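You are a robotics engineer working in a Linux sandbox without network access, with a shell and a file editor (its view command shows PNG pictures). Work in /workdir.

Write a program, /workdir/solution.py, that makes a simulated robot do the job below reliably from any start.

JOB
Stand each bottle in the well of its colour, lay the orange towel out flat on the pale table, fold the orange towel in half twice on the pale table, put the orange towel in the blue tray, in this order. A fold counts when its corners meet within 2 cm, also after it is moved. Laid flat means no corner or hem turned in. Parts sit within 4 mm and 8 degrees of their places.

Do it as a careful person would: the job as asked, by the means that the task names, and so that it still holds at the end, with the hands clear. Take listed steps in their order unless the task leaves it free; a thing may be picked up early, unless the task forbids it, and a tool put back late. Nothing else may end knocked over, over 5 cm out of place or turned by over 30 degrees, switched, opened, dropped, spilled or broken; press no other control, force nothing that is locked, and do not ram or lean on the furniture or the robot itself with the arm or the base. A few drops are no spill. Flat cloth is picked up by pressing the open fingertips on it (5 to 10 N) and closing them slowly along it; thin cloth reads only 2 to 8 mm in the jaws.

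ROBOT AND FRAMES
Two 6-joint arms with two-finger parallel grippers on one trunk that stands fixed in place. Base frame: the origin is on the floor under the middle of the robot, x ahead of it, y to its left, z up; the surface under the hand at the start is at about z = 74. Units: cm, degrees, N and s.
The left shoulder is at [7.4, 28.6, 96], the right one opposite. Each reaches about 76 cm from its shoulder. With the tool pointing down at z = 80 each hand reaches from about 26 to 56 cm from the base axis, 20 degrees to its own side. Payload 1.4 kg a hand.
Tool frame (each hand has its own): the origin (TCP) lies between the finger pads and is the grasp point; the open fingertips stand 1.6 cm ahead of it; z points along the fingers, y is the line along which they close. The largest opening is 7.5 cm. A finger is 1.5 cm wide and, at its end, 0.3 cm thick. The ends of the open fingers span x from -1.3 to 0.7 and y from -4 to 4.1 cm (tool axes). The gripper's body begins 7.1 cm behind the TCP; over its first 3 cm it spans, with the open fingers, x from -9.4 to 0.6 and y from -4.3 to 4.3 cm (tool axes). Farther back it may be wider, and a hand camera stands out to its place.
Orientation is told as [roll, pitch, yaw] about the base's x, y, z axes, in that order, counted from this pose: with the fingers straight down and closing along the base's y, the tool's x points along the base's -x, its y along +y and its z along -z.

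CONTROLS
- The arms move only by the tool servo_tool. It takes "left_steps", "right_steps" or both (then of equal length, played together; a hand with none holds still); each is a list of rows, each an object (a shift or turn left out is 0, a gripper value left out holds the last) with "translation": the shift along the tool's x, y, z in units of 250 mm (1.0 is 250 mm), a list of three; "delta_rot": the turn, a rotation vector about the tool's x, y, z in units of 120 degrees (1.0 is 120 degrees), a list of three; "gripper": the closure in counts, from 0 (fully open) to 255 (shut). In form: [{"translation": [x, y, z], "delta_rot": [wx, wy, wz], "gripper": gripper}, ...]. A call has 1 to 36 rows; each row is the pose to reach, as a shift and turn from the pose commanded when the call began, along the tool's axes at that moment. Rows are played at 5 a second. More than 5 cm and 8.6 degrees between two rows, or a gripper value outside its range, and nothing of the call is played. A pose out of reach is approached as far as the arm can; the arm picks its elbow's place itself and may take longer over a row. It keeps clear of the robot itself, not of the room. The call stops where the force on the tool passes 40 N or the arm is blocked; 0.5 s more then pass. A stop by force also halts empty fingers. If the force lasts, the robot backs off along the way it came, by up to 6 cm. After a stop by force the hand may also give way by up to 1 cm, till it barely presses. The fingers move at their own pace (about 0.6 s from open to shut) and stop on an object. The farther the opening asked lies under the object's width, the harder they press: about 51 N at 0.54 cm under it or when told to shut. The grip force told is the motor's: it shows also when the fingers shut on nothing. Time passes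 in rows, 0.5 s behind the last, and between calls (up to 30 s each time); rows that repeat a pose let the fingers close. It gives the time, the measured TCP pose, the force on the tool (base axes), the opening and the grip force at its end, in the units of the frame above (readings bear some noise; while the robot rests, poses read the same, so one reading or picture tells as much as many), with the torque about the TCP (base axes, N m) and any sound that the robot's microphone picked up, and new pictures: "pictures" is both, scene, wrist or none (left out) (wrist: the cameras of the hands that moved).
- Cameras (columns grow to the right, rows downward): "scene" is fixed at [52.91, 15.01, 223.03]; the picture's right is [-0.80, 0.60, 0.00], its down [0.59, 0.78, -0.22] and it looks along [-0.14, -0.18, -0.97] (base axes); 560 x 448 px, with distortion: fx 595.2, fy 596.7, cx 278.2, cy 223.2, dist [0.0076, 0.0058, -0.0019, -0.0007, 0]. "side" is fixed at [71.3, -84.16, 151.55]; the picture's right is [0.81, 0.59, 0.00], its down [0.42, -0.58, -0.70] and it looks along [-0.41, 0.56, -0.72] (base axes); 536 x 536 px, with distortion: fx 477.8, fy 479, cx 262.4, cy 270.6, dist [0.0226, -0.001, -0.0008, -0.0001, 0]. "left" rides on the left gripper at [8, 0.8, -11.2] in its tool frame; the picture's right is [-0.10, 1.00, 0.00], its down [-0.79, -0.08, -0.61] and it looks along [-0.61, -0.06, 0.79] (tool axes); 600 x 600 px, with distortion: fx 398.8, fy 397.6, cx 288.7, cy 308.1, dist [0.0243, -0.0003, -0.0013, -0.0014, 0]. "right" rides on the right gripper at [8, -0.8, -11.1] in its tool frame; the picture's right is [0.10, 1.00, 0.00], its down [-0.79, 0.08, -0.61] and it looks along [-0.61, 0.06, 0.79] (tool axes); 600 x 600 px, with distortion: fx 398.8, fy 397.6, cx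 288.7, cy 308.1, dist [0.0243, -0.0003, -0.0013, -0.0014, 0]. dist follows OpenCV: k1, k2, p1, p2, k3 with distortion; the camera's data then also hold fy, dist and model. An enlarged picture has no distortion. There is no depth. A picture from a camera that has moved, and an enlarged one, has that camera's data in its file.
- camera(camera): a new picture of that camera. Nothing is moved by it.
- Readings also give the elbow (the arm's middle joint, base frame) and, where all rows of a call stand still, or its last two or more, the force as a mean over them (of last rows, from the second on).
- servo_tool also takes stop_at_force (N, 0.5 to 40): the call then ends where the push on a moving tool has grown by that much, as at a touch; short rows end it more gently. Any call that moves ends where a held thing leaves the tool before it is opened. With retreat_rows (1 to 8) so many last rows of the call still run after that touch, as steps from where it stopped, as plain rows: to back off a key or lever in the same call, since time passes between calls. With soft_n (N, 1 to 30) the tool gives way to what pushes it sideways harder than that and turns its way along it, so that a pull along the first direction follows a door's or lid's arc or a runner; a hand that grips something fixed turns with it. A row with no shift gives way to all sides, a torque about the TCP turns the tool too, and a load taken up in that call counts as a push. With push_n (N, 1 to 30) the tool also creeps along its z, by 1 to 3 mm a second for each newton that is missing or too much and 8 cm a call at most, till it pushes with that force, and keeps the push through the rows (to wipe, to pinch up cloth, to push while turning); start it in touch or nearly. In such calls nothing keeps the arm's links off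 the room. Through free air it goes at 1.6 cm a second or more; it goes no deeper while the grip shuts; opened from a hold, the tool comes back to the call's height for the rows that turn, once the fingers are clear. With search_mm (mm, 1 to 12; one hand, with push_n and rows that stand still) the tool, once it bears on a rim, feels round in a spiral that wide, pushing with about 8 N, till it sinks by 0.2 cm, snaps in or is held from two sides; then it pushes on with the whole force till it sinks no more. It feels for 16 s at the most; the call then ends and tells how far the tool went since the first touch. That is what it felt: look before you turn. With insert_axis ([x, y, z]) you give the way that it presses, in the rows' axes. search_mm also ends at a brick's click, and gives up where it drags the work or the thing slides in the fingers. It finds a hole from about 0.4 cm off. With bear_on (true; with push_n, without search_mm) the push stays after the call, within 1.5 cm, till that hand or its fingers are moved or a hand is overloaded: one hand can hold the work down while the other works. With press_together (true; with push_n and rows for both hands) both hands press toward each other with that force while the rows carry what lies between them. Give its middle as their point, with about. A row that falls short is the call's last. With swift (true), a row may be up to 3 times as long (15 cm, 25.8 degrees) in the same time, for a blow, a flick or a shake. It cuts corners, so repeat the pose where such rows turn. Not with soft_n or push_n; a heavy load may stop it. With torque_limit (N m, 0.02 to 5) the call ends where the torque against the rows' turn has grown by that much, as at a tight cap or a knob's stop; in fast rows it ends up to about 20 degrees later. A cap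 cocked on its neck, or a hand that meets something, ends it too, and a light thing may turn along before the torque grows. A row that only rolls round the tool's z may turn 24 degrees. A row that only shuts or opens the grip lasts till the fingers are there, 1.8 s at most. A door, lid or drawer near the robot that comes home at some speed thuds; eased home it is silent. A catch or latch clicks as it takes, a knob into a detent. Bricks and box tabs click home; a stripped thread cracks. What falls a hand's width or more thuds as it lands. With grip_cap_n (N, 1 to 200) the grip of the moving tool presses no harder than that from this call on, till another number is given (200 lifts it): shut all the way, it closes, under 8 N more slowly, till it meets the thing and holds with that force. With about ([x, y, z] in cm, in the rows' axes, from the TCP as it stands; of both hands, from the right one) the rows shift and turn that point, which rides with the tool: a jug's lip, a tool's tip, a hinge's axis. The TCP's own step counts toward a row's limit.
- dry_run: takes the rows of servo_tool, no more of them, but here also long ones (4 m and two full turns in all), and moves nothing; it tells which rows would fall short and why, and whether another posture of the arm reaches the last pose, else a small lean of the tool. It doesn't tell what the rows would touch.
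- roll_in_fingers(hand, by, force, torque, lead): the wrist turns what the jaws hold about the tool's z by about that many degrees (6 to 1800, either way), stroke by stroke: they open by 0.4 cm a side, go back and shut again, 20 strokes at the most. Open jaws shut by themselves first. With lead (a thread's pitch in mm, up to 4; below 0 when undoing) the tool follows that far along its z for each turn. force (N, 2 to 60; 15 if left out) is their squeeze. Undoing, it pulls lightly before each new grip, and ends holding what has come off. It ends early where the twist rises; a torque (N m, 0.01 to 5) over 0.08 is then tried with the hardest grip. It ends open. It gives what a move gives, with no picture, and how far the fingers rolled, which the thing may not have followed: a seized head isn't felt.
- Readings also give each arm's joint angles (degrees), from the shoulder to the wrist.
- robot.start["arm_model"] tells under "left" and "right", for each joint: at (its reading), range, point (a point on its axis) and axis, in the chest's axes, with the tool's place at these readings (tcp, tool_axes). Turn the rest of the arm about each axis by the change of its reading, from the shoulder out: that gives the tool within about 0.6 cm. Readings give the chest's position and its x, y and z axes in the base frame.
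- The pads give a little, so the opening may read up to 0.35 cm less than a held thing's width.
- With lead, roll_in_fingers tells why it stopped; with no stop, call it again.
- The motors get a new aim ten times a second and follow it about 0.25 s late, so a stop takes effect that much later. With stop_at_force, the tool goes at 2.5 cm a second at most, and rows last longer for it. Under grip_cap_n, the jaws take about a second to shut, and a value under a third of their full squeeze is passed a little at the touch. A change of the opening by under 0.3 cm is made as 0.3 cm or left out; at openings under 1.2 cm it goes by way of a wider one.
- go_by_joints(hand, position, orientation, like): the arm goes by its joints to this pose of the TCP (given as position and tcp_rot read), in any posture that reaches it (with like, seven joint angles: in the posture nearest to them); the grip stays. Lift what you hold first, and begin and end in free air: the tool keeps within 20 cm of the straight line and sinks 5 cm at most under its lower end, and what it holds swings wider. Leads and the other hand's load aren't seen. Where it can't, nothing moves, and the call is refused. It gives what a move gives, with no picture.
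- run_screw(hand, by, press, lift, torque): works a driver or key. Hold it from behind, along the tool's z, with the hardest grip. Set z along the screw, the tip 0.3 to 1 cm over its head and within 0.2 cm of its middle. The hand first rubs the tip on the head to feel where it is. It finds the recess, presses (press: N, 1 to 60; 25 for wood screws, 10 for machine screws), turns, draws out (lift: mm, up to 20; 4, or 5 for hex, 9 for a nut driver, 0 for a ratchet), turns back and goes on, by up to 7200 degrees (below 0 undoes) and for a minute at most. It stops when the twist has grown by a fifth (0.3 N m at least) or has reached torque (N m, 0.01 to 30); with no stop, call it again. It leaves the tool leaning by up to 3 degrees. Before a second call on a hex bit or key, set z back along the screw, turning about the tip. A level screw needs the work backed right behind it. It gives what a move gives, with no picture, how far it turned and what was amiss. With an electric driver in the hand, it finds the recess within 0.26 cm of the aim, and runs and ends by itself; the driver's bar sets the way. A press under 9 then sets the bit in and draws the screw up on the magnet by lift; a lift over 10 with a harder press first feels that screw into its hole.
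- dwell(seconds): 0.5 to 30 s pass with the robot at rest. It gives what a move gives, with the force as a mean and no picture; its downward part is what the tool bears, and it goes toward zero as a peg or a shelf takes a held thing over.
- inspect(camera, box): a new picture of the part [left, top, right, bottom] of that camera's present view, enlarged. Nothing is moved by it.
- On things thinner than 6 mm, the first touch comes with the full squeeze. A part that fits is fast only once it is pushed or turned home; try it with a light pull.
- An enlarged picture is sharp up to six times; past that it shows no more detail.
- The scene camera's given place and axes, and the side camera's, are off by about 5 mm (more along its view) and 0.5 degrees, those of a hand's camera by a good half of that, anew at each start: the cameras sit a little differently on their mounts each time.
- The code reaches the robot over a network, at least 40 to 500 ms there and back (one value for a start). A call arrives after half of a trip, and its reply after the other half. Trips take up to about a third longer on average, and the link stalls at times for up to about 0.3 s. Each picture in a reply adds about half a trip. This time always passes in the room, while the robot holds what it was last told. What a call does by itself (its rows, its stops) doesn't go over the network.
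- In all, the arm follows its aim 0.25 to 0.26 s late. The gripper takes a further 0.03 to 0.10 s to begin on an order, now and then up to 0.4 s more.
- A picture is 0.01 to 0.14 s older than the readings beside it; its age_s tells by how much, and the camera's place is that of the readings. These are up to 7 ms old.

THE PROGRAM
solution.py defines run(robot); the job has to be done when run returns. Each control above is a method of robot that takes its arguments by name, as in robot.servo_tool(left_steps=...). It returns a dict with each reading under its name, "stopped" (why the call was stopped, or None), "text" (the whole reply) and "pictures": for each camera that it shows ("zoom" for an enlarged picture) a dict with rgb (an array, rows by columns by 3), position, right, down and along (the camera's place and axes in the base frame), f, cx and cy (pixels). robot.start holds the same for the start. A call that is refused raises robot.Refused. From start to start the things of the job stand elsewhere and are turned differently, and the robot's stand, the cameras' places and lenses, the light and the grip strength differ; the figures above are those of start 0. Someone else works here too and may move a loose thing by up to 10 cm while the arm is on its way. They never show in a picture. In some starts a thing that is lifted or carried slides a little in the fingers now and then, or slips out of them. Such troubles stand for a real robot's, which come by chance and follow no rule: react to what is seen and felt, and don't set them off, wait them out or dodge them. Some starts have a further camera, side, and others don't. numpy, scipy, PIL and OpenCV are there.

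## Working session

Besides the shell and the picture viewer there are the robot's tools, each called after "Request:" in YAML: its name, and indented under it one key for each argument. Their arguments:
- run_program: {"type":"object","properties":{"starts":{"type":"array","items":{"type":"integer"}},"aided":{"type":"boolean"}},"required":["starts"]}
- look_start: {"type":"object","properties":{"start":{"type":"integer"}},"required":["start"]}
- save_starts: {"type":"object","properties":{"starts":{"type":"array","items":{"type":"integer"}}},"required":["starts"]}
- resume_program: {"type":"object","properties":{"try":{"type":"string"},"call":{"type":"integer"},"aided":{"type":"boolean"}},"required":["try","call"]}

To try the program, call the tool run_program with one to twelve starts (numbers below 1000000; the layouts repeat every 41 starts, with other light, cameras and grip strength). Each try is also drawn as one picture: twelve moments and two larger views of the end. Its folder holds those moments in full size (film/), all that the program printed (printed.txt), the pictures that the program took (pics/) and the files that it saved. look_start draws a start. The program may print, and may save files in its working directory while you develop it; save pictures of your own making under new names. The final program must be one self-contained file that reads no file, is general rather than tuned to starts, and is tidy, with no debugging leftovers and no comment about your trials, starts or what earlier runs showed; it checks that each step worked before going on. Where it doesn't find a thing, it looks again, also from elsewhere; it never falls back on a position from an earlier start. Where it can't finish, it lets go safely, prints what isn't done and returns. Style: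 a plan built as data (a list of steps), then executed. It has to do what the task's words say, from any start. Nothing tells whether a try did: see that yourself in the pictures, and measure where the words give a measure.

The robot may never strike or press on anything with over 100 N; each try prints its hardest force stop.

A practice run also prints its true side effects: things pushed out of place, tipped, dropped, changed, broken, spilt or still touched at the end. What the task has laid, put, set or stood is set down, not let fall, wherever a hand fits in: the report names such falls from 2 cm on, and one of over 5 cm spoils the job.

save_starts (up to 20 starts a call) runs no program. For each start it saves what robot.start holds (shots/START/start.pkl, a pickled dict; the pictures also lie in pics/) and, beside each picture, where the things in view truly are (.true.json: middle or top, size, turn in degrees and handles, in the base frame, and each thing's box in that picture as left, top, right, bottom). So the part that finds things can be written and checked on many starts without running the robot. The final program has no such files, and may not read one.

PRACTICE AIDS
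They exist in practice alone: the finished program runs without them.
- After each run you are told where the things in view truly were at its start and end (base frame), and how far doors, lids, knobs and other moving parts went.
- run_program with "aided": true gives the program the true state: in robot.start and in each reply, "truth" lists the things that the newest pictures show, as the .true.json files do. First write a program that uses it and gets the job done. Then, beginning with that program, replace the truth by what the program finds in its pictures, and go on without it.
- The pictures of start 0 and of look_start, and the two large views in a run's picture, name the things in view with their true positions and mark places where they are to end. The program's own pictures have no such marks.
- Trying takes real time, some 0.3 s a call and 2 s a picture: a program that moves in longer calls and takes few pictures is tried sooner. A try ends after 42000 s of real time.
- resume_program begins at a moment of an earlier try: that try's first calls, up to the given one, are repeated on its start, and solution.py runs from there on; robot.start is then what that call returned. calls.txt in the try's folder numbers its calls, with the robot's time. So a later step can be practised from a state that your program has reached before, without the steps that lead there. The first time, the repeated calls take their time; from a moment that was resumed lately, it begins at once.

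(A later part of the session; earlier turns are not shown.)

```bash
cd /workdir && cp src/p6_cloth.py src/old_p6.py && cat > src/p6_cloth.py <<'E'
# ---------------------------------------------------------------- handling cloth

EMPTY_JAWS = 0.12

# The middle of the open jaws, the bearing of the line along which they close, their opening, and
# whether the finger that stands toward that bearing stays put, so that it drags no cloth.
Pinch = namedtuple("Pinch", "point across opening anchored")
Grasp = namedtuple("Grasp", "pinch pose")


def best_pair(poses, costs):
    """The least cost for one or both hands, and the index of the pose that each takes for it."""
    total = next(iter(costs.values()))
    if len(poses) == 1:
        return total.min(), {hand: total.argmin() for hand in poses}
    few = {hand: np.argsort(costs[hand])[:60] for hand in HANDS}
    (left, radii), (right, _) = (arm_balls(hand, chosen(poses[hand], few[hand]), HAND_ROOM)
                                 for hand in HANDS)
    gap = norm(left[:, None, :, None] - right[None, :, None]) - radii[:, None] - radii
    total = (costs["left"][few["left"], None] + costs["right"][few["right"]]
             + tightness(gap.min((2, 3))))
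    picks = np.unravel_index(total.argmin(), total.shape)
    return total.min(), {hand: few[hand][k] for hand, k in zip(HANDS, picks)}


def plan_grasps(rig, pinches, obstacles, freedom=15.0, hands=None, then=None):
    """The cost and the grasps for one or two pinches, each given to the hand that suits it.

    freedom tells how far the jaws may turn, and then is a motion that is to follow.
    """
    off, flip, lean = combinations(freedom * np.arange(-3, 4) / 1.5, (90, -90), range(-30, 41, 10))
    plans = []
    for order in [hands] if hands else itertools.permutations(HANDS, len(pinches)):
        poses, costs = {}, {}
        for hand, pinch in zip(order, pinches):
            low = tip_pose(at_height(pinch.point, TABLE_Z), attitude(pinch.across + flip + off, lean))
            other = rig.arms[opposite(hand)].aim if hands and len(hands) == 1 else None
            cost = (off / freedom) ** 2 + (lean / 25) ** 2 + sum(
                awkwardness(rig, hand, shifted(low, z * UP), obstacles, pinch.opening, other) / 2
                for z in (0, 7, TRAVEL_Z - TABLE_Z))
            if then:
                later = awkwardness(rig, hand, Pose(placed(then, low.p), then.R @ low.R), obstacles)
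                change = np.hypot(np.subtract.outer(off + flip, off + flip),
                                  np.subtract.outer(lean, lean))
                cost += np.minimum((later + (change / 20) ** 2).min(1), 30)
            poses[hand], costs[hand] = low, cost
        cost, picks = best_pair(poses, costs)
        plans.append((cost, {hand: Grasp(pinch, chosen(poses[hand], picks[hand]))
                             for hand, pinch in zip(order, pinches)}))
    return min(plans, key=lambda plan: plan[0])


def hover(rig, grasps, obstacles):
    approach(rig, {hand: shifted(grasp.pose, (TRAVEL_Z - TABLE_Z) * UP)
                   for hand, grasp in grasps.items()}, obstacles,
             opening=max(grasp.pinch.opening for grasp in grasps.values()))


def pinch_cloth(rig, grasps, thickness=0.6):
    """From above: press the open fingertips on the cloth, close them along it and lift it."""
    rig.travel({hand: [shifted(grasp.pose, (thickness + z) * UP) for z in (2.5, 1, 0)]
                for hand, grasp in grasps.items()}, loaded=True)
    for hand, (pinch, pose) in grasps.items():
        widths = np.r_[[pinch.opening] * 2, np.arange(pinch.opening, 1.2, -0.5), 0]
        drift = pinch.anchored * pose.R[:, 1] * np.sign(pose.R[:, 1] @ heading(pinch.across)) / 2
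        # Rows in which the hand stands still would each wait for the fingers.
        way = [shifted(pose, thickness * UP + drift * (pinch.opening - width)
                       + 0.12 * (1 - k % 2) * pose.R[:, 0]) for k, width in enumerate(widths)]
        press = {"push_n": 6, "insert_axis": (-UP @ pose.R).tolist()}
        if rig.move({hand: way}, opening=widths, **press):
            rig.set_jaws([hand], 0.0, **press)
    rig.travel({hand: [Pose(rig.arms[hand].pose.p + 4 * UP, grasp.pose.R)]
                for hand, grasp in grasps.items()}, speed=8)
    check_hold(rig, grasps)


def check_hold(rig, hands):
    for hand in hands:
        if rig.arms[hand].opening < EMPTY_JAWS:
            raise Trouble(f"the {hand} hand holds no cloth")


TILTS = combinations(*[range(-105, 106, 15)] * 3).T
TILTS = TILTS[norm(TILTS) <= 106]


def carry(rig, stations, obstacles, **options):
    """Lead held cloth through stations.

    A station is ({hand: the fingertip's place with the tool's axes}, how far these may turn).
    """
    poses = {hand: arm.aim for hand, arm in rig.arms.items()}
    ways = {hand: [] for hand in stations[0][0]}
    for tips, freedom in stations:
        between = unit(tips["left"].p - tips["right"].p) if len(tips) > 1 else np.zeros(3)
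        turned = (norm(TILTS) ** 2 - 0.75 * (TILTS @ between) ** 2) / freedom ** 2
        choices, costs = {}, {}
        for hand, tip in tips.items():
            choices[hand] = tip_pose(tip.p, turn_by(TILTS) @ tip.R)
            motion = norm(inverse(hand, choices[hand]) - inverse(hand, poses[hand]))
            other = None if len(tips) > 1 else poses[opposite(hand)]
            costs[hand] = (turned + (motion / 120) ** 2
                           + awkwardness(rig, hand, choices[hand], obstacles, other=other))
        cost, picks = best_pair(choices, costs)
        if np.isinf(cost):
            raise Trouble("the cloth cannot be carried there")
        for hand in tips:
            poses[hand] = chosen(choices[hand], picks[hand])
            ways[hand].append(poses[hand])
        dbg("  carry", [(h[0], tips[h].p, TILTS[picks[h]]) for h in tips], cost)  #dbg
    stopped = rig.move(ways, loaded=len(ways) > 1, **options)
    if stopped and (stopped == OUT_OF_REACH or "stop_at_force" not in options):
        raise Trouble(stopped)
    check_hold(rig, ways)


def let_go(rig, hands, obstacles):
    rig.set_jaws(hands, [1.5, 2.5, 3.5], loaded=True)
    raise_hands(rig, obstacles, hands)


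def frame(origin, facing):
    return Pose(np.asarray(origin, float), turn("z", facing))


def motion_between(a, b):
    R = b.R @ a.R.T
    return Pose(b.p - R @ a.p, R)


def holds_in(line, grasps):
    """The fingertips' places and the tools' axes in the frame of the line that they hold."""
    return {hand: Pose(local(line, placed(grasp.pose, FINGERTIP)), line.R.T @ grasp.pose.R)
            for hand, grasp in grasps.items()}


def station(holds, line, ahead, height, freedom):
    """The station at which the held line is so far ahead of a line on the table and above it."""
    return {hand: Pose(placed(line, hold.p + [ahead, 0, height]), line.R @ hold.R)
            for hand, hold in holds.items()}, freedom


def laying(holds, line, length, drag, height):
    """Stations that set hanging cloth down, free end first, and draw it back to the line."""
    return [station(holds, line, length + drag, length + 1.5, 45),
            station(holds, line, 0.75 * length + drag / 3, 0.8 * length, 45),
            station(holds, line, 0.35 * length, 0.4 * length + 1, 30),
            station(holds, line, 0, height, 15)]


E
python3 - <<'E'
s=open('/workdir/src/p2_reach.py').read()
s=s.replace('''        gap = clearance(hand, chosen(poses, fit), obstacles, opening, other)
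        cost[fit] += np.where(gap > 0.15, 5 * np.clip(1 - gap / 2.5, 0, 1) ** 2, np.inf)
''','''        cost[fit] += tightness(clearance(hand, chosen(poses, fit), obstacles, opening, other))
''').replace('''def awkwardness(''','''def tightness(gap):
    return np.where(gap > 0.15, 5 * np.clip(1 - gap / 2.5, 0, 1) ** 2, np.inf)


def awkwardness(''')
open('/workdir/src/p2_reach.py','w').write(s)
E
cat > src/t12.py <<'E'
GRID=Grid((18,-35),(60,8),4).points().reshape(-1,3)
def fold(rig,line,half,ins,goal,O,opening,thick,drag):
    P=[Pinch(placed(line,[0,s,0]),bearing(line.R[:,0]),opening,False) for s in ins]
    cost,G=plan_grasps(rig,P,O,10.,then=motion_between(line,shifted(goal,2*UP)));dbg(cost,{h:(yaw_of(g.pose.R),g.pose.R[:,2]) for h,g in G.items()})
    hover(rig,G,O)
    for h in G: rig.hand_view(h)
    try: pinch_cloth(rig,G,thick)
    finally:
        for h in G: wrist_zoom(rig,h)
    H=holds_in(line,G)
    carry(rig,[station(H,line,0,half/2,15),station(H,line,0,half+4,25)],O,speed=12);side_zoom(rig,line.p+10*UP,22)
    carry(rig,[station(H,goal,half+drag,half+5,45)]+laying(H,goal,half,drag,2.5),O,speed=12);dbg('laid')
    rig.set_jaws(HANDS,[1.5,2.5],loaded=True)
    rig.move({h:[shifted(rig.arms[h].aim,3*UP)] for h in HANDS},speed=8)
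    raise_hands(rig,O);clear_view(rig,GRID);corners(rig,False);return side_zoom(rig,placed(goal,[half/2,0,0]),19)
def run(robot):
    rig=resumed_rig(robot);O=true_obstacles()
    try:
        c=at_height(np.array(truth('orange towel')['own_corners']),74)
        c=fold(rig,frame(c.mean(0),bearing(c[0]+c[1]-c[2]-c[3])),22.5,(13.2,-13.2),frame([39,-3,74],-90),O,4.2,.6,6)
        m=at_height(c.mean(0),74);n=bearing(c[1]+c[2]-c[0]-c[3])-90
        c=fold(rig,frame(m-11.2*heading(n),n+90),15,(9.2,-9.2),frame([36,-14,74],0),O,5.5,1.2,8)
    except Trouble as e: print('trouble',e);corners(rig)
E
python3 dev/build.py res tcommon t12
cat > dev/f1.py <<'E'
from fake import *
import time
sol.VERBOSE=True
rig=Rig(Fake(22));O=[]
wrist_zoom=side_zoom=corners=lambda *a:None
rig.hand_view=lambda h:None
exec(open('../src/t12.py').read())
t=time.time()
fold(rig,frame([41,-12,74],7.5),22.5,(13.2,-13.2),frame([39,-3,74],-90),O,4.2,.6,6)
fold(rig,frame([39,-14,74],0),15,(9.2,-9.2),frame([36,-14,74],0),O,5.5,1.2,8);print(time.time()-t)
E
cd dev && python3 f1.py | sed 's/array//g;s/np.float64//g'
```

```text
1029 lines
6.519786065064918 {'left': ((-75.83333333333333), ([ 0.,  0., -1.])), 'right': ((97.5), ([-0.02,  0.17, -0.98]))}
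  carry [('l', ([39.28,  1.09, 85.25]), ([0., 0., 0.])), ('r', ([ 42.72, -25.09,  85.25]), ([0., 0., 0.]))] 0.1623697434461517
  carry [('l', ([ 39.28,   1.09, 100.5 ]), ([  0., -30.,   0.])), ('r', ([ 42.72, -25.09, 100.5 ]), ([  0., -15.,   0.]))] 0.6066078838331198
  carry [('l', ([ 52.2, -31.5, 101.5]), ([-75., -15.,  15.])), ('r', ([ 25.8, -31.5, 101.5]), ([ 15., -15.,  15.]))] 2.803025718434659
  carry [('l', ([ 52.2, -31.5,  98. ]), ([-75., -15.,   0.])), ('r', ([ 25.8, -31.5,  98. ]), ([15.,  0.,  0.]))] 0.9006965462854708
  carry [('l', ([ 52.2 , -21.87,  92.  ]), ([-60.,   0.,  15.])), ('r', ([ 25.8 , -21.88,  92.  ]), ([15.,  0.,  0.]))] 0.7900830673338481
  carry [('l', ([ 52.2 , -10.87,  84.  ]), ([-60.,   0.,  15.])), ('r', ([ 25.8 , -10.88,  84.  ]), ([0., 0., 0.]))] 1.6041905363606583
  carry [('l', ([52.2, -3. , 76.5]), ([-30.,  15.,  30.])), ('r', ([25.8, -3. , 76.5]), ([15., 15.,  0.]))] 8.363120078596005
laid
1.3683895422531915 {'left': ((-89.99999999999999), ([ 0.  , -0.34, -0.94])), 'right': ((-89.99999999999999), ([-0.  ,  0.34, -0.94]))}
  carry [('l', ([39. , -4.8, 81.5]), ([0., 0., 0.])), ('r', ([ 39. , -23.2,  81.5]), ([0., 0., 0.]))] 0.0926048811308524
  carry [('l', ([39. , -4.8, 93. ]), ([  0., -15.,   0.])), ('r', ([ 39. , -23.2,  93. ]), ([0., 0., 0.]))] 0.18320052524270575
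  carry [('l', ([59. , -4.8, 94. ]), ([-15., -30.,   0.])), ('r', ([ 59. , -23.2,  94. ]), ([  0., -30.,   0.]))] 0.5720157049174839
  carry [('l', ([59. , -4.8, 90.5]), ([-15., -30.,   0.])), ('r', ([ 59. , -23.2,  90.5]), ([  0., -30.,   0.]))] 0.34676296499567416
  carry [('l', ([49.92, -4.8 , 86.  ]), ([  0., -15.,   0.])), ('r', ([ 49.92, -23.2 ,  86.  ]), ([0., 0., 0.]))] 0.148643479777856
  carry [('l', ([41.25, -4.8 , 81.  ]), ([0., 0., 0.])), ('r', ([ 41.25, -23.2 ,  81.  ]), ([ 0., 15.,  0.]))] 0.10220409533145292
  carry [('l', ([36. , -4.8, 76.5]), ([0., 0., 0.])), ('r', ([ 36. , -23.2,  76.5]), ([0., 0., 0.]))] 0.3215772102641743
laid
1.2743427753448486
```

```bash
cd /workdir && sed -i 's/frame(\[39,-3,74\],-90)/frame([35,-5,74],-60)/' src/t12.py && python3 dev/build.py res tcommon t12
```

```text
1029 lines
```

Request:
resume_program:
  try: "022_start22"
  call: 129
  aided: true

```text
start 22: the program ran to its end; ended at 259 s after 41 calls; force stops 0; side effects: none; picture: runs/023_start22/film.png
truly, at the start (base frame, cm): white bottle holder middle [39.7, 33.8, 76.3], turned 101.0 degrees; green treatment bottle middle [32.6, 8.0, 78.9], turned -40.0 degrees; blue treatment bottle middle [30.3, 32.9, 78.9], turned 127.0 degrees; yellow treatment bottle middle [30.7, 22.9, 78.9], turned 11.0 degrees; purple treatment bottle middle [42.0, 14.0, 78.9], turned -60.0 degrees; red treatment bottle middle [23.6, 14.7, 75.4], turned 90.0 degrees; orange towel middle [42.7, -13.0, 76.3], its own corners [[52.0, -13.4, 74.3], [46.7, -2.8, 74.3], [36.7, -0.6, 77.9], [33.2, -24.0, 74.3]], 27% lying open; pale table top [55.0, -29.2, 74.0], turned 90.0 degrees; towel tray top [44.6, -51.5, 74.4], turned -110.0 degrees; small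 project board middle [37.1, 20.6, 74.4], turned -90.0 degrees; blue tray middle [44.6, -51.5, 75.7], turned -110.0 degrees
truly, at the end (base frame, cm): white bottle holder middle [39.7, 33.8, 76.3], turned 101.0 degrees; green treatment bottle middle [32.6, 8.0, 78.9], turned -40.0 degrees; blue treatment bottle middle [30.3, 32.9, 78.9], turned 127.0 degrees; yellow treatment bottle middle [30.7, 22.9, 78.9], turned 11.0 degrees; purple treatment bottle middle [42.0, 14.0, 78.9], turned -60.0 degrees; red treatment bottle middle [23.6, 14.7, 75.4], turned 90.0 degrees; orange towel middle [45.7, -11.7, 75.4], its own corners [[51.1, -24.9, 74.4], [48.6, -24.8, 75.5], [50.5, -5.2, 74.3], [43.1, -11.1, 74.2]], 33% lying open; pale table top [55.0, -29.2, 74.0], turned 90.0 degrees; towel tray top [44.6, -51.5, 74.4], turned -110.0 degrees; blue tray middle [44.6, -51.5, 75.7], turned -110.0 degrees; small project board middle [37.1, 20.6, 74.4], turned -90.0 degrees
```

```bash
cd /workdir && bash dev/last.sh 5 340 | grep -v carry
```

```text
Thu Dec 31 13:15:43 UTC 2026
/workdir/runs/023_start22
[4 0s] 0.72 {'left': ((-82.32), ([ 0.02, -0.17, -0.98])), 'right': ((97.67), ([ 0.,  0., -1.]))}
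[9 208s]    mv l tip [39.54  0.97 74.46]  0.88 F [ 0.8 -1.4  8. ] w 0.23 {'push_n': 6, 'insert_axis': [0.17, 0.0, 0.98]}  
[10 211s]    mv r tip [ 43.44 -25.47  74.12]  0.73 F [-1.1  1.5  6. ] w 0.4 {'push_n': 6, 'insert_axis': [0.0, 0.0, 0.99]}  
[16 216s] towel [[44.7, -27.6, 81.2], [41.4, 1.9, 81.6], [38.0, 1.9, 77.6], [42.4, -26.8, 77.8]] 101.7 0.09
[17 223s] laid
[22 230s] towel { [[30.0, -28.2, 75.6], [56.7, -15.1, 76.2], [57.2, -14.2, 74.3], [30.9, -27.2, 74.3]], 'lies_open': 0.5}
[23 230s] towel [[30.0, -28.2, 75.6], [56.7, -15.1, 76.2], [57.2, -14.2, 74.3], [30.9, -27.2, 74.3]] 76.5 0.5
[23 230s] 1.86 {'left': ((-63.78), ([ 0.,  0., -1.])), 'right': ((-63.78), ([-0.22,  0.45, -0.87]))}
[28 239s]    mv l tip [34.81 -2.78 74.08]  0.45 F [ 1.  -2.1  8.7] w 0.44 {'push_n': 6, 'insert_axis': [0.0, 0.0, 1.0]}  
[29 242s]    mv r tip [ 42.8  -18.74  74.51]  2.41 F [-1.8 -1.   7.3] w 0.5 {'push_n': 6, 'insert_axis': [-0.49, 0.0, 0.86]}  
[34 247s] towel [[43.8, -21.0, 77.8], [46.7, -19.6, 81.9], [44.7, -3.4, 74.3], [32.0, -16.6, 74.3]] 95.7 0.2
[35 253s] laid
[40 259s] towel { [[51.1, -24.9, 74.4], [48.6, -24.8, 75.5], [50.5, -5.2, 74.3], [43.1, -11.1, 74.2]], 'lies_open': 0.33}
[41 259s] towel [[51.1, -24.9, 74.4], [48.6, -24.8, 75.5], [50.5, -5.2, 74.3], [43.1, -11.1, 74.2]] 78.3 0.33
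15 pictures
```

View /workdir/viz/a.jpg

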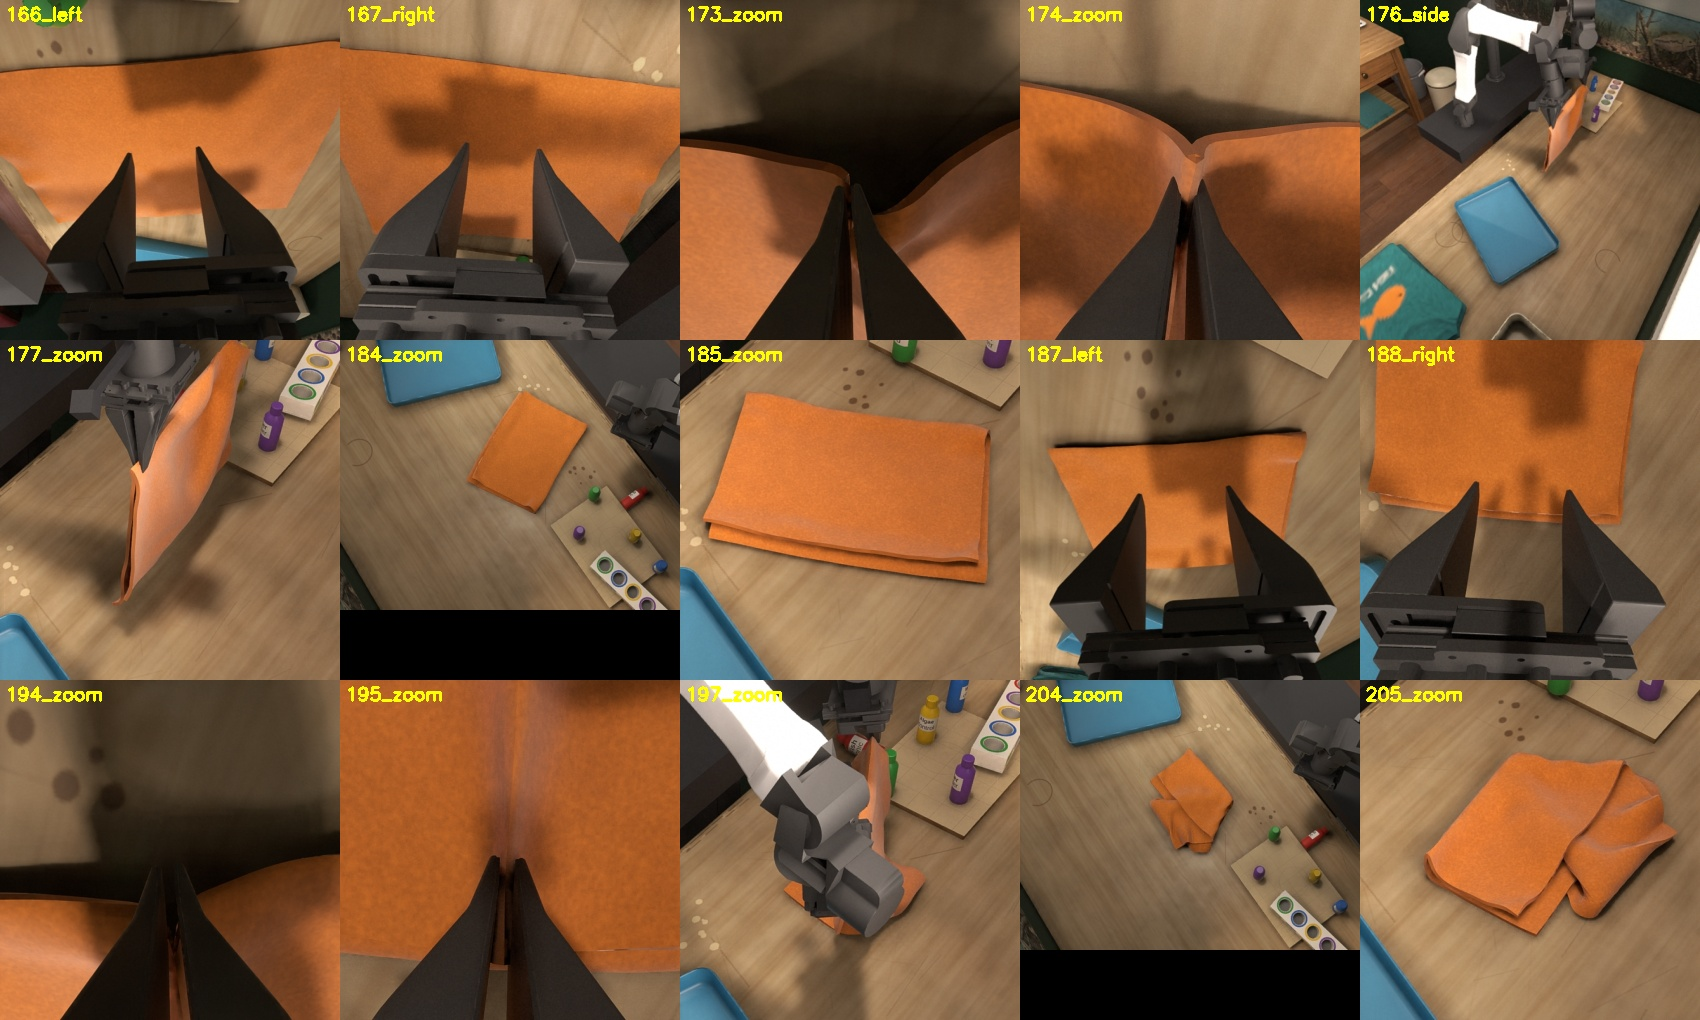

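```bash
cd /workdir/dev && cat > g4.py <<'E'
from v import *
from sol import *
V=views('023_start22');ims=[]
for v in V:
    print(v.n,v.name)
    if v.n in (22,25,26):
        g=Grid((18,-32),(62,8),.07);im=v.from_above(v.rgb,g,74.6)
        for c in v.truth['orange towel']['own_corners']:
            q=v.point(v.pixel(c),74.6);cv2.circle(im,tuple(g.pixel(q).astype(int)),3,(0,0,255),-1)
        for x in range(20,62,5):
            for y in range(-30,8,5): cv2.circle(im,tuple(g.pixel([x,y]).astype(int)),1,(255,255,255),-1)
        ims.append(im)
ims.append(cv2.imread('../runs/023_start22/pics/185_zoom.png')[:,:,::-1]);ims.append(cv2.imread('../runs/023_start22/pics/205_zoom.png')[:,:,::-1]);ims.append(cv2.imread('../runs/023_start22/pics/174_zoom.png')[:,:,::-1])
montage(ims,3,'../viz/a.jpg')
E
python3 g4.py
```

```text
6 left
7 right
22 scene
25 left
26 right
40 scene
```

View /workdir/viz/a.jpg

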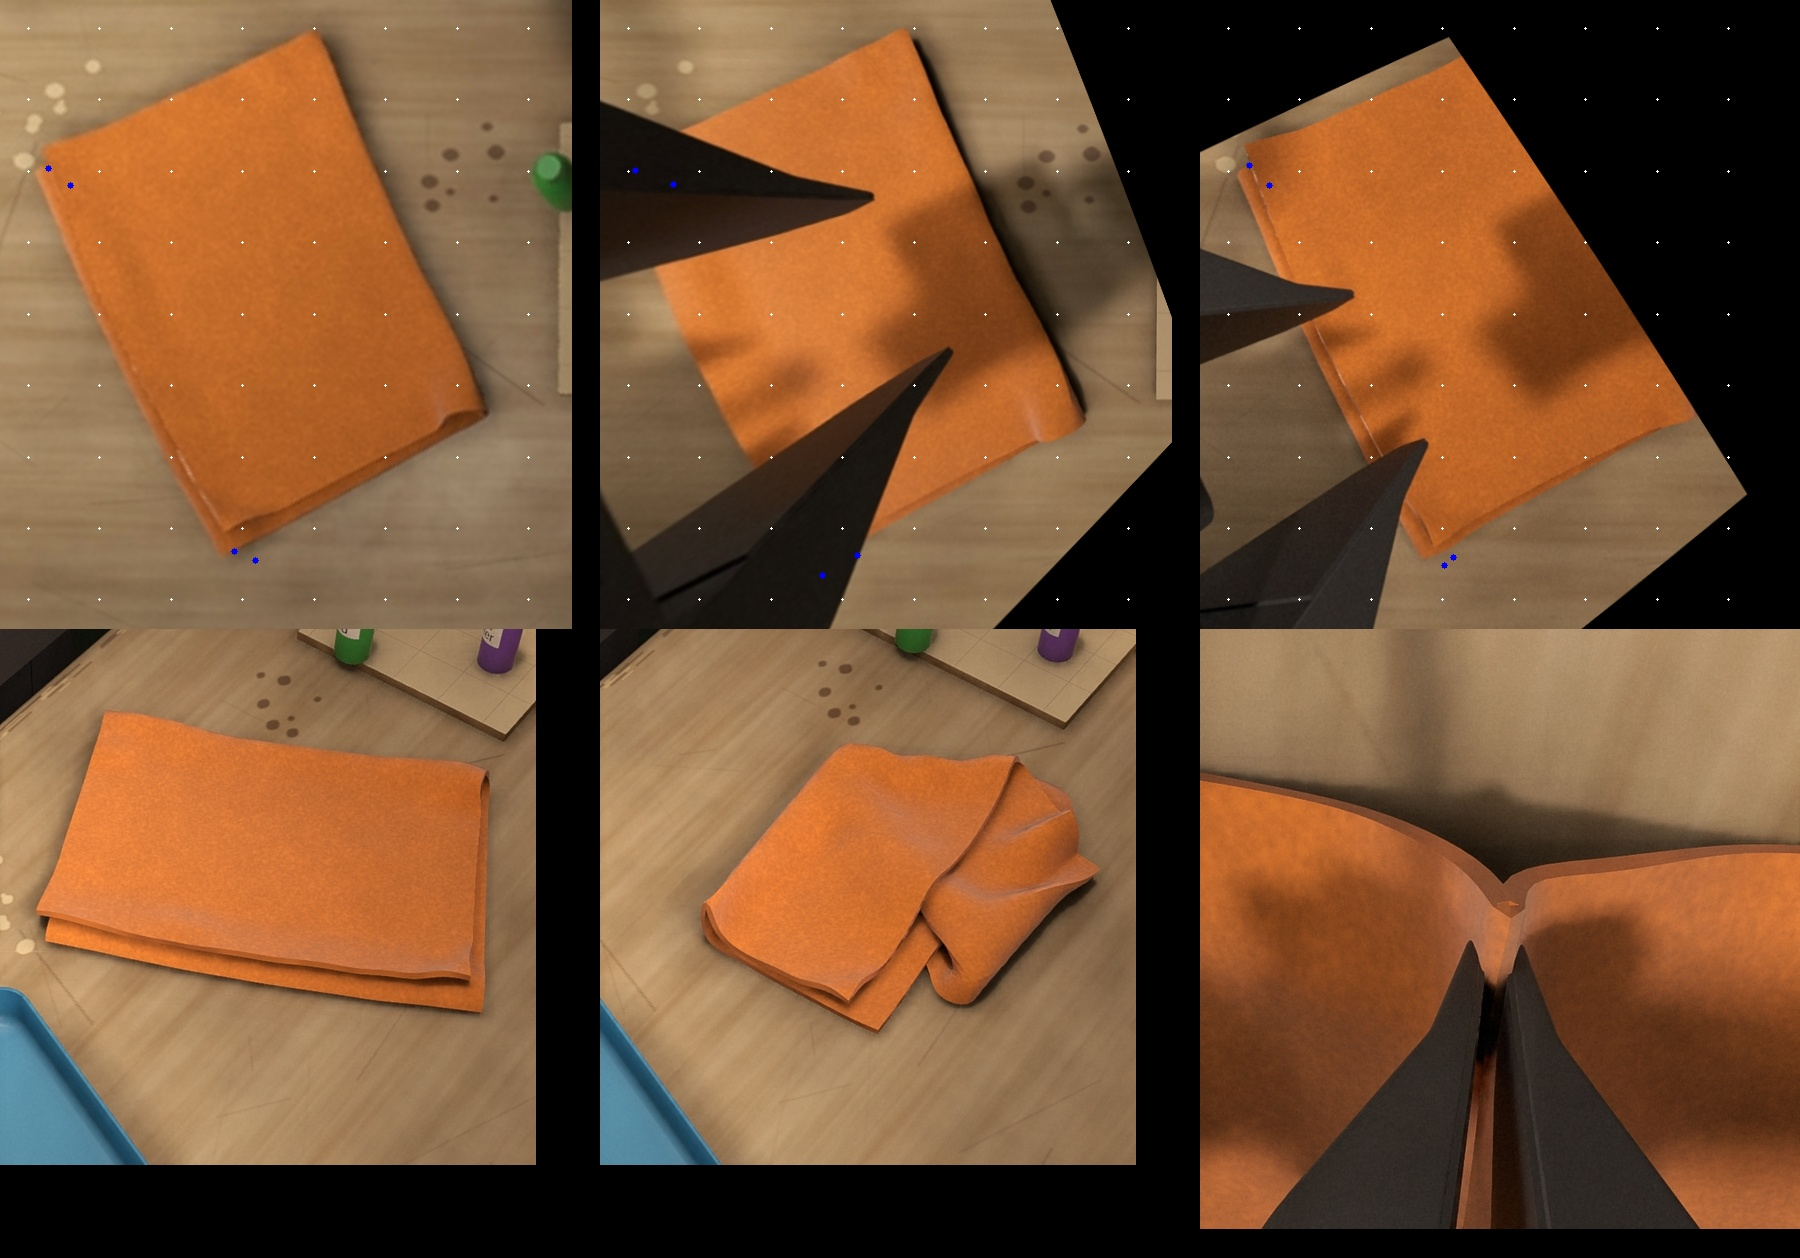

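```bash
cd /workdir
cat >> src/tcommon.py <<'E'
OFF=np.array([1.25,.55,0]);GRID=Grid((18,-35),(60,8),4).points().reshape(-1,3)
def tc(): return np.array(truth('orange towel')['own_corners'])-OFF
def G(p,across,opening,anch,yaw,lean=0,side=0): return Grasp(Pinch(p,across,opening,anch),tip_pose(at_height(p,74),attitude(yaw,lean,side)))
E
cat > src/t13.py <<'E'
def run(robot):
    rig=resumed_rig(robot);O=true_obstacles()
    try:
        c=at_height(tc(),74);A=frame(c.mean(0),bearing(c[0]+c[1]-c[2]-c[3]));B=frame([47.5,-13,74],0)
        def P(F,z): return {h:tip_pose(placed(F,[5,11*s,z]),F.R@attitude(-40*s,30)) for h,s in HANDS.items()}
        approach(rig,P(A,12),O,opening=7.);rig.travel({h:[P(A,3)[h],P(A,.6)[h]] for h in HANDS},loaded=True)
        rig.move({h:[P(A,.6)[h]]*3+[P(B,.6)[h]] for h in HANDS},push_n=2,speed=4)
        raise_hands(rig,O);clear_view(rig,GRID);corners(rig,False);dbg('READY')
        fold_a(rig,O)
    except Trouble as e: print('trouble',e);corners(rig)
def fold_a(rig,O):
        c=at_height(tc(),74);F=frame((c[2]+c[3])/2,bearing(c[2]-c[3])-90);a=bearing(F.R[:,0])
        gr={'left':G(c[2]+1.5*heading(a-40),a-35,5.5,True,a-125),'right':G(c[3]+1.5*heading(a+40),a+30,5.5,True,a+118)}
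        hover(rig,gr,O);pinch_cloth(rig,gr)
        for h in gr: wrist_zoom(rig,h)
        def st(F,x,z,half,turned): return {h:Pose(placed(F,[x,half*s,z]),turn('z',turned*s)@gr[h].pose.R) for h,s in HANDS.items()},25
        for half in (13,13.5,14): carry(rig,[st(F,3,5,half,0)],O,speed=6);dbg('span',norm(rig.arms['left'].tip-rig.arms['right'].tip),[x.force for x in rig.arms.values()])
        carry(rig,[st(F,4,18,13.7,15),st(F,4,34,13.7,35)],O,speed=14);side_zoom(rig,placed(F,[5,0,25]),22)
        carry(rig,[st(F,3,24,13.7,35)],O,speed=14);side_zoom(rig,placed(F,[5,0,15]),22)
        c=at_height(tc(),74);E=frame((c[1]+c[0])/2,bearing(c[1]-c[0])-90)
        carry(rig,[st(E,-15,15,13.7,45),st(E,-7,8,13.7,60),st(E,-2,3,13.7,75)],O,speed=10)
        for h in gr: wrist_zoom(rig,h)
        dbg(tc(),[x.tip for x in rig.arms.values()])
        out={h:heading(bearing(E.R[:,0])+40*s) for h,s in HANDS.items()}
        rig.move({h:[shifted(rig.arms[h].aim,out[h]*k) for k in (.5,1,1.5,2)] for h in HANDS},opening=[1.5,2.5,3.5,4.5],loaded=True)
        for h in gr: wrist_zoom(rig,h)
        rig.move({h:[shifted(rig.arms[h].aim,out[h]*1.5+4*UP)] for h in HANDS},speed=8)
        for h in gr: wrist_zoom(rig,h)
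        raise_hands(rig,O);clear_view(rig,GRID);corners(rig,False);side_zoom(rig,placed(E,[-11,0,0]),19)
E
python3 dev/build.py res tcommon t13
```

```text
1038 lines
```

Request:
resume_program:
  try: "022_start22"
  call: 129
  aided: true

```text
start 22: the program ran to its end; ended at 204 s after 8 calls; force stops 0; side effects: tb green is still touched; picture: runs/024_start22/film.png
truly, at the start (base frame, cm): white bottle holder middle [39.7, 33.8, 76.3], turned 101.0 degrees; green treatment bottle middle [32.6, 8.0, 78.9], turned -40.0 degrees; blue treatment bottle middle [30.3, 32.9, 78.9], turned 127.0 degrees; yellow treatment bottle middle [30.7, 22.9, 78.9], turned 11.0 degrees; purple treatment bottle middle [42.0, 14.0, 78.9], turned -60.0 degrees; red treatment bottle middle [23.6, 14.7, 75.4], turned 90.0 degrees; orange towel middle [42.7, -13.0, 76.3], its own corners [[52.0, -13.4, 74.3], [46.7, -2.8, 74.3], [36.7, -0.6, 77.9], [33.2, -24.0, 74.3]], 27% lying open; pale table top [55.0, -29.2, 74.0], turned 90.0 degrees; towel tray top [44.6, -51.5, 74.4], turned -110.0 degrees; small project board middle [37.1, 20.6, 74.4], turned -90.0 degrees; blue tray middle [44.6, -51.5, 75.7], turned -110.0 degrees
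truly, at the end (base frame, cm): white bottle holder middle [39.7, 33.8, 76.3], turned 101.0 degrees; green treatment bottle middle [32.4, 8.1, 78.9], turned -40.0 degrees; blue treatment bottle middle [30.3, 32.9, 78.9], turned 127.0 degrees; yellow treatment bottle middle [30.7, 22.9, 78.9], turned 11.0 degrees; purple treatment bottle middle [42.0, 14.0, 78.9], turned -60.0 degrees; red treatment bottle middle [23.6, 14.7, 75.4], turned 90.0 degrees; orange towel middle [41.2, -12.1, 74.3], its own corners [[65.8, -23.8, 74.3], [60.9, 5.5, 75.2], [16.6, -1.4, 74.9], [21.1, -28.9, 75.1]], 99% lying open; pale table top [55.0, -29.2, 74.0], turned 90.0 degrees; towel tray top [44.6, -51.5, 74.4], turned -110.0 degrees; small project board middle [37.1, 20.6, 74.4], turned -90.0 degrees; blue tray middle [44.6, -51.5, 75.7], turned -110.0 degrees
trouble stopped in row 3 (left hand): the arm was blocked (hand on something outside); the commanded pose is now the measured one
```

```bash
cd /workdir && bash dev/last.sh 5 340 | grep -v carry
```

```text
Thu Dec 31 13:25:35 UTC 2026
/workdir/runs/024_start22
[6 204s]    mv l tip [42.75 -0.87 76.44]  1.29 F [ 2.  -2.7  8.8] w 6.97  stopped in row 3 (left hand): the arm was blocked (hand on something outside); the commanded pose is now the measure
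[6 204s]    mv r tip [ 46.3  -23.09  74.92]  0.45 F [-1.2  0.2  0.5] w 6.99  stopped in row 3 (left hand): the arm was blocked (hand on something outside); the commanded pose is now the meas
[8 204s] towel { [[65.8, -23.8, 74.3], [60.9, 5.5, 75.2], [16.6, -1.4, 74.9], [21.1, -28.9, 75.1]], 'lies_open': 0.99}
2 pictures
```

View /workdir/viz/a.jpg

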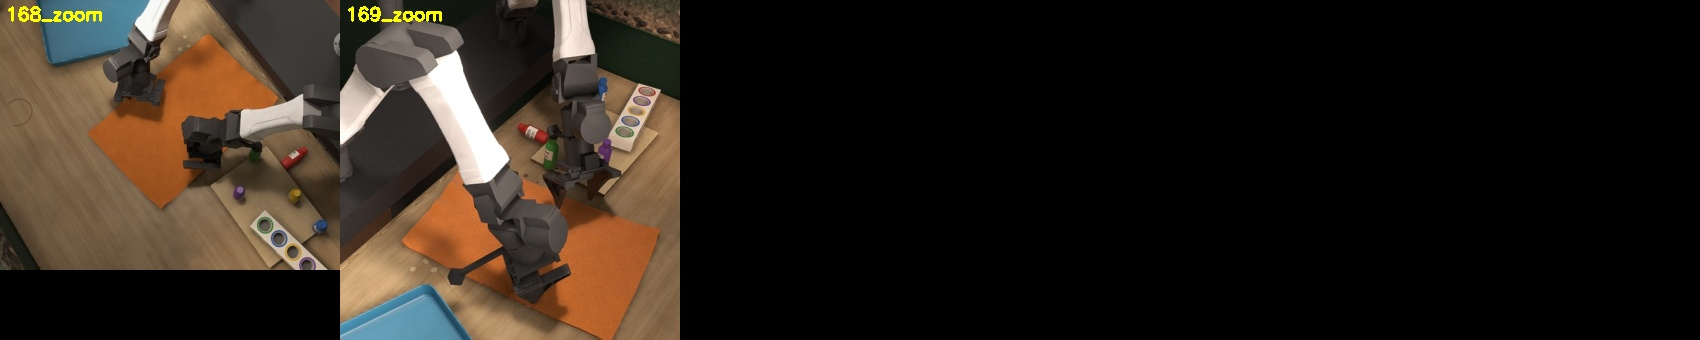

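```bash
cd /workdir && sed -i 's/placed(F,\[5,11\*s,z\]),F.R@attitude(-40\*s,30)/placed(F,[1,11*s,z]),F.R@attitude(-40*s,14)/' src/t13.py && python3 dev/build.py res tcommon t13
```

```text
1038 lines
```

Request:
resume_program:
  try: "022_start22"
  call: 129
  aided: true

```text
start 22: the program ran to its end; ended at 249 s after 38 calls; force stops 0; side effects: none; picture: runs/025_start22/film.png
truly, at the start (base frame, cm): white bottle holder middle [39.7, 33.8, 76.3], turned 101.0 degrees; green treatment bottle middle [32.6, 8.0, 78.9], turned -40.0 degrees; blue treatment bottle middle [30.3, 32.9, 78.9], turned 127.0 degrees; yellow treatment bottle middle [30.7, 22.9, 78.9], turned 11.0 degrees; purple treatment bottle middle [42.0, 14.0, 78.9], turned -60.0 degrees; red treatment bottle middle [23.6, 14.7, 75.4], turned 90.0 degrees; orange towel middle [42.7, -13.0, 76.3], its own corners [[52.0, -13.4, 74.3], [46.7, -2.8, 74.3], [36.7, -0.6, 77.9], [33.2, -24.0, 74.3]], 27% lying open; pale table top [55.0, -29.2, 74.0], turned 90.0 degrees; towel tray top [44.6, -51.5, 74.4], turned -110.0 degrees; small project board middle [37.1, 20.6, 74.4], turned -90.0 degrees; blue tray middle [44.6, -51.5, 75.7], turned -110.0 degrees
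truly, at the end (base frame, cm): white bottle holder middle [39.7, 33.8, 76.3], turned 101.0 degrees; green treatment bottle middle [32.6, 8.0, 78.9], turned -40.0 degrees; blue treatment bottle middle [30.3, 32.9, 78.9], turned 127.0 degrees; yellow treatment bottle middle [30.7, 22.9, 78.9], turned 11.0 degrees; purple treatment bottle middle [42.0, 14.0, 78.9], turned -60.0 degrees; red treatment bottle middle [23.6, 14.7, 75.4], turned 90.0 degrees; orange towel middle [33.5, -14.6, 74.6], its own corners [[42.6, -29.3, 74.3], [42.9, 0.3, 74.3], [45.2, -0.5, 74.6], [45.9, -29.4, 74.3]], 54% lying open; pale table top [55.0, -29.2, 74.0], turned 90.0 degrees; towel tray top [44.6, -51.5, 74.4], turned -110.0 degrees; blue tray middle [44.6, -51.5, 75.7], turned -110.0 degrees; small project board middle [37.1, 20.6, 74.4], turned -90.0 degrees
```

```bash
cd /workdir && bash dev/last.sh 5 340 | grep -v carry
```

```text
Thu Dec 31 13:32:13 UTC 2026
/workdir/runs/025_start22
[7 207s]    mv l tip [48.13 -2.04 74.58]  0.72 F [-5.7  5.8  3.8] w 6.97 {'push_n': 2}  
[7 207s]    mv r tip [ 48.47 -23.98  74.26]  0.28 F [1.8 1.1 3.1] w 6.99 {'push_n': 2}  
[10 212s] towel { [[70.0, -26.0, 74.3], [68.3, 3.3, 75.1], [25.4, 1.9, 75.1], [25.5, -27.2, 75.1]], 'lies_open': 0.97}
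[10 212s] READY
[13 222s]    mv l tip [27.8  -0.74 74.51]  0.85 F [-2.6  1.8  6.6] w 0.27 {'push_n': 6, 'insert_axis': [0.0, 0.0, 1.0]}  
[14 225s]    mv r tip [ 27.84 -25.75  74.34]  0.75 F [-2.   0.3  6.2] w 0.44 {'push_n': 6, 'insert_axis': [0.0, 0.0, 1.0]}  
[18 228s] span 25.51 [([ 1.9, -3. , -1.4]), ([ 0.7,  1.7, -0.3])]
[19 230s] span 25.81 [([-1.1,  1.8,  1. ]), ([-1.1,  2.2, -0.3])]
[20 230s] span 26.28 [([ 0.6, -3.8, -0.3]), ([ 1.1,  3.8, -0.6])]
[23 233s] towel [[42.6, -29.3, 74.3], [42.8, 0.1, 75.3], [27.9, -0.2, 109.5], [28.9, -25.4, 108.7]] 109.5 0.36
[25 235s] towel [[42.6, -29.3, 74.3], [42.8, 0.1, 75.2], [28.6, -0.1, 99.7], [28.6, -25.3, 99.3]] 100.6 0.42
[28 240s] [[ 41.35 -29.85  74.3 ]
 [ 41.55  -0.45  75.2 ]
 [ 39.95  -2.85  78.5 ]
 [ 40.45 -27.45  78.1 ]] [([39.68, -2.16, 77.13]), ([ 39.45, -28.21,  76.86])]
[37 248s] towel { [[42.6, -29.3, 74.3], [42.9, 0.3, 74.3], [45.2, -0.5, 74.6], [45.9, -29.4, 74.3]], 'lies_open': 0.54}
[38 248s] towel [[42.6, -29.3, 74.3], [42.9, 0.3, 74.3], [45.2, -0.5, 74.6], [45.9, -29.4, 74.3]] 75.9 0.54
14 pictures
```

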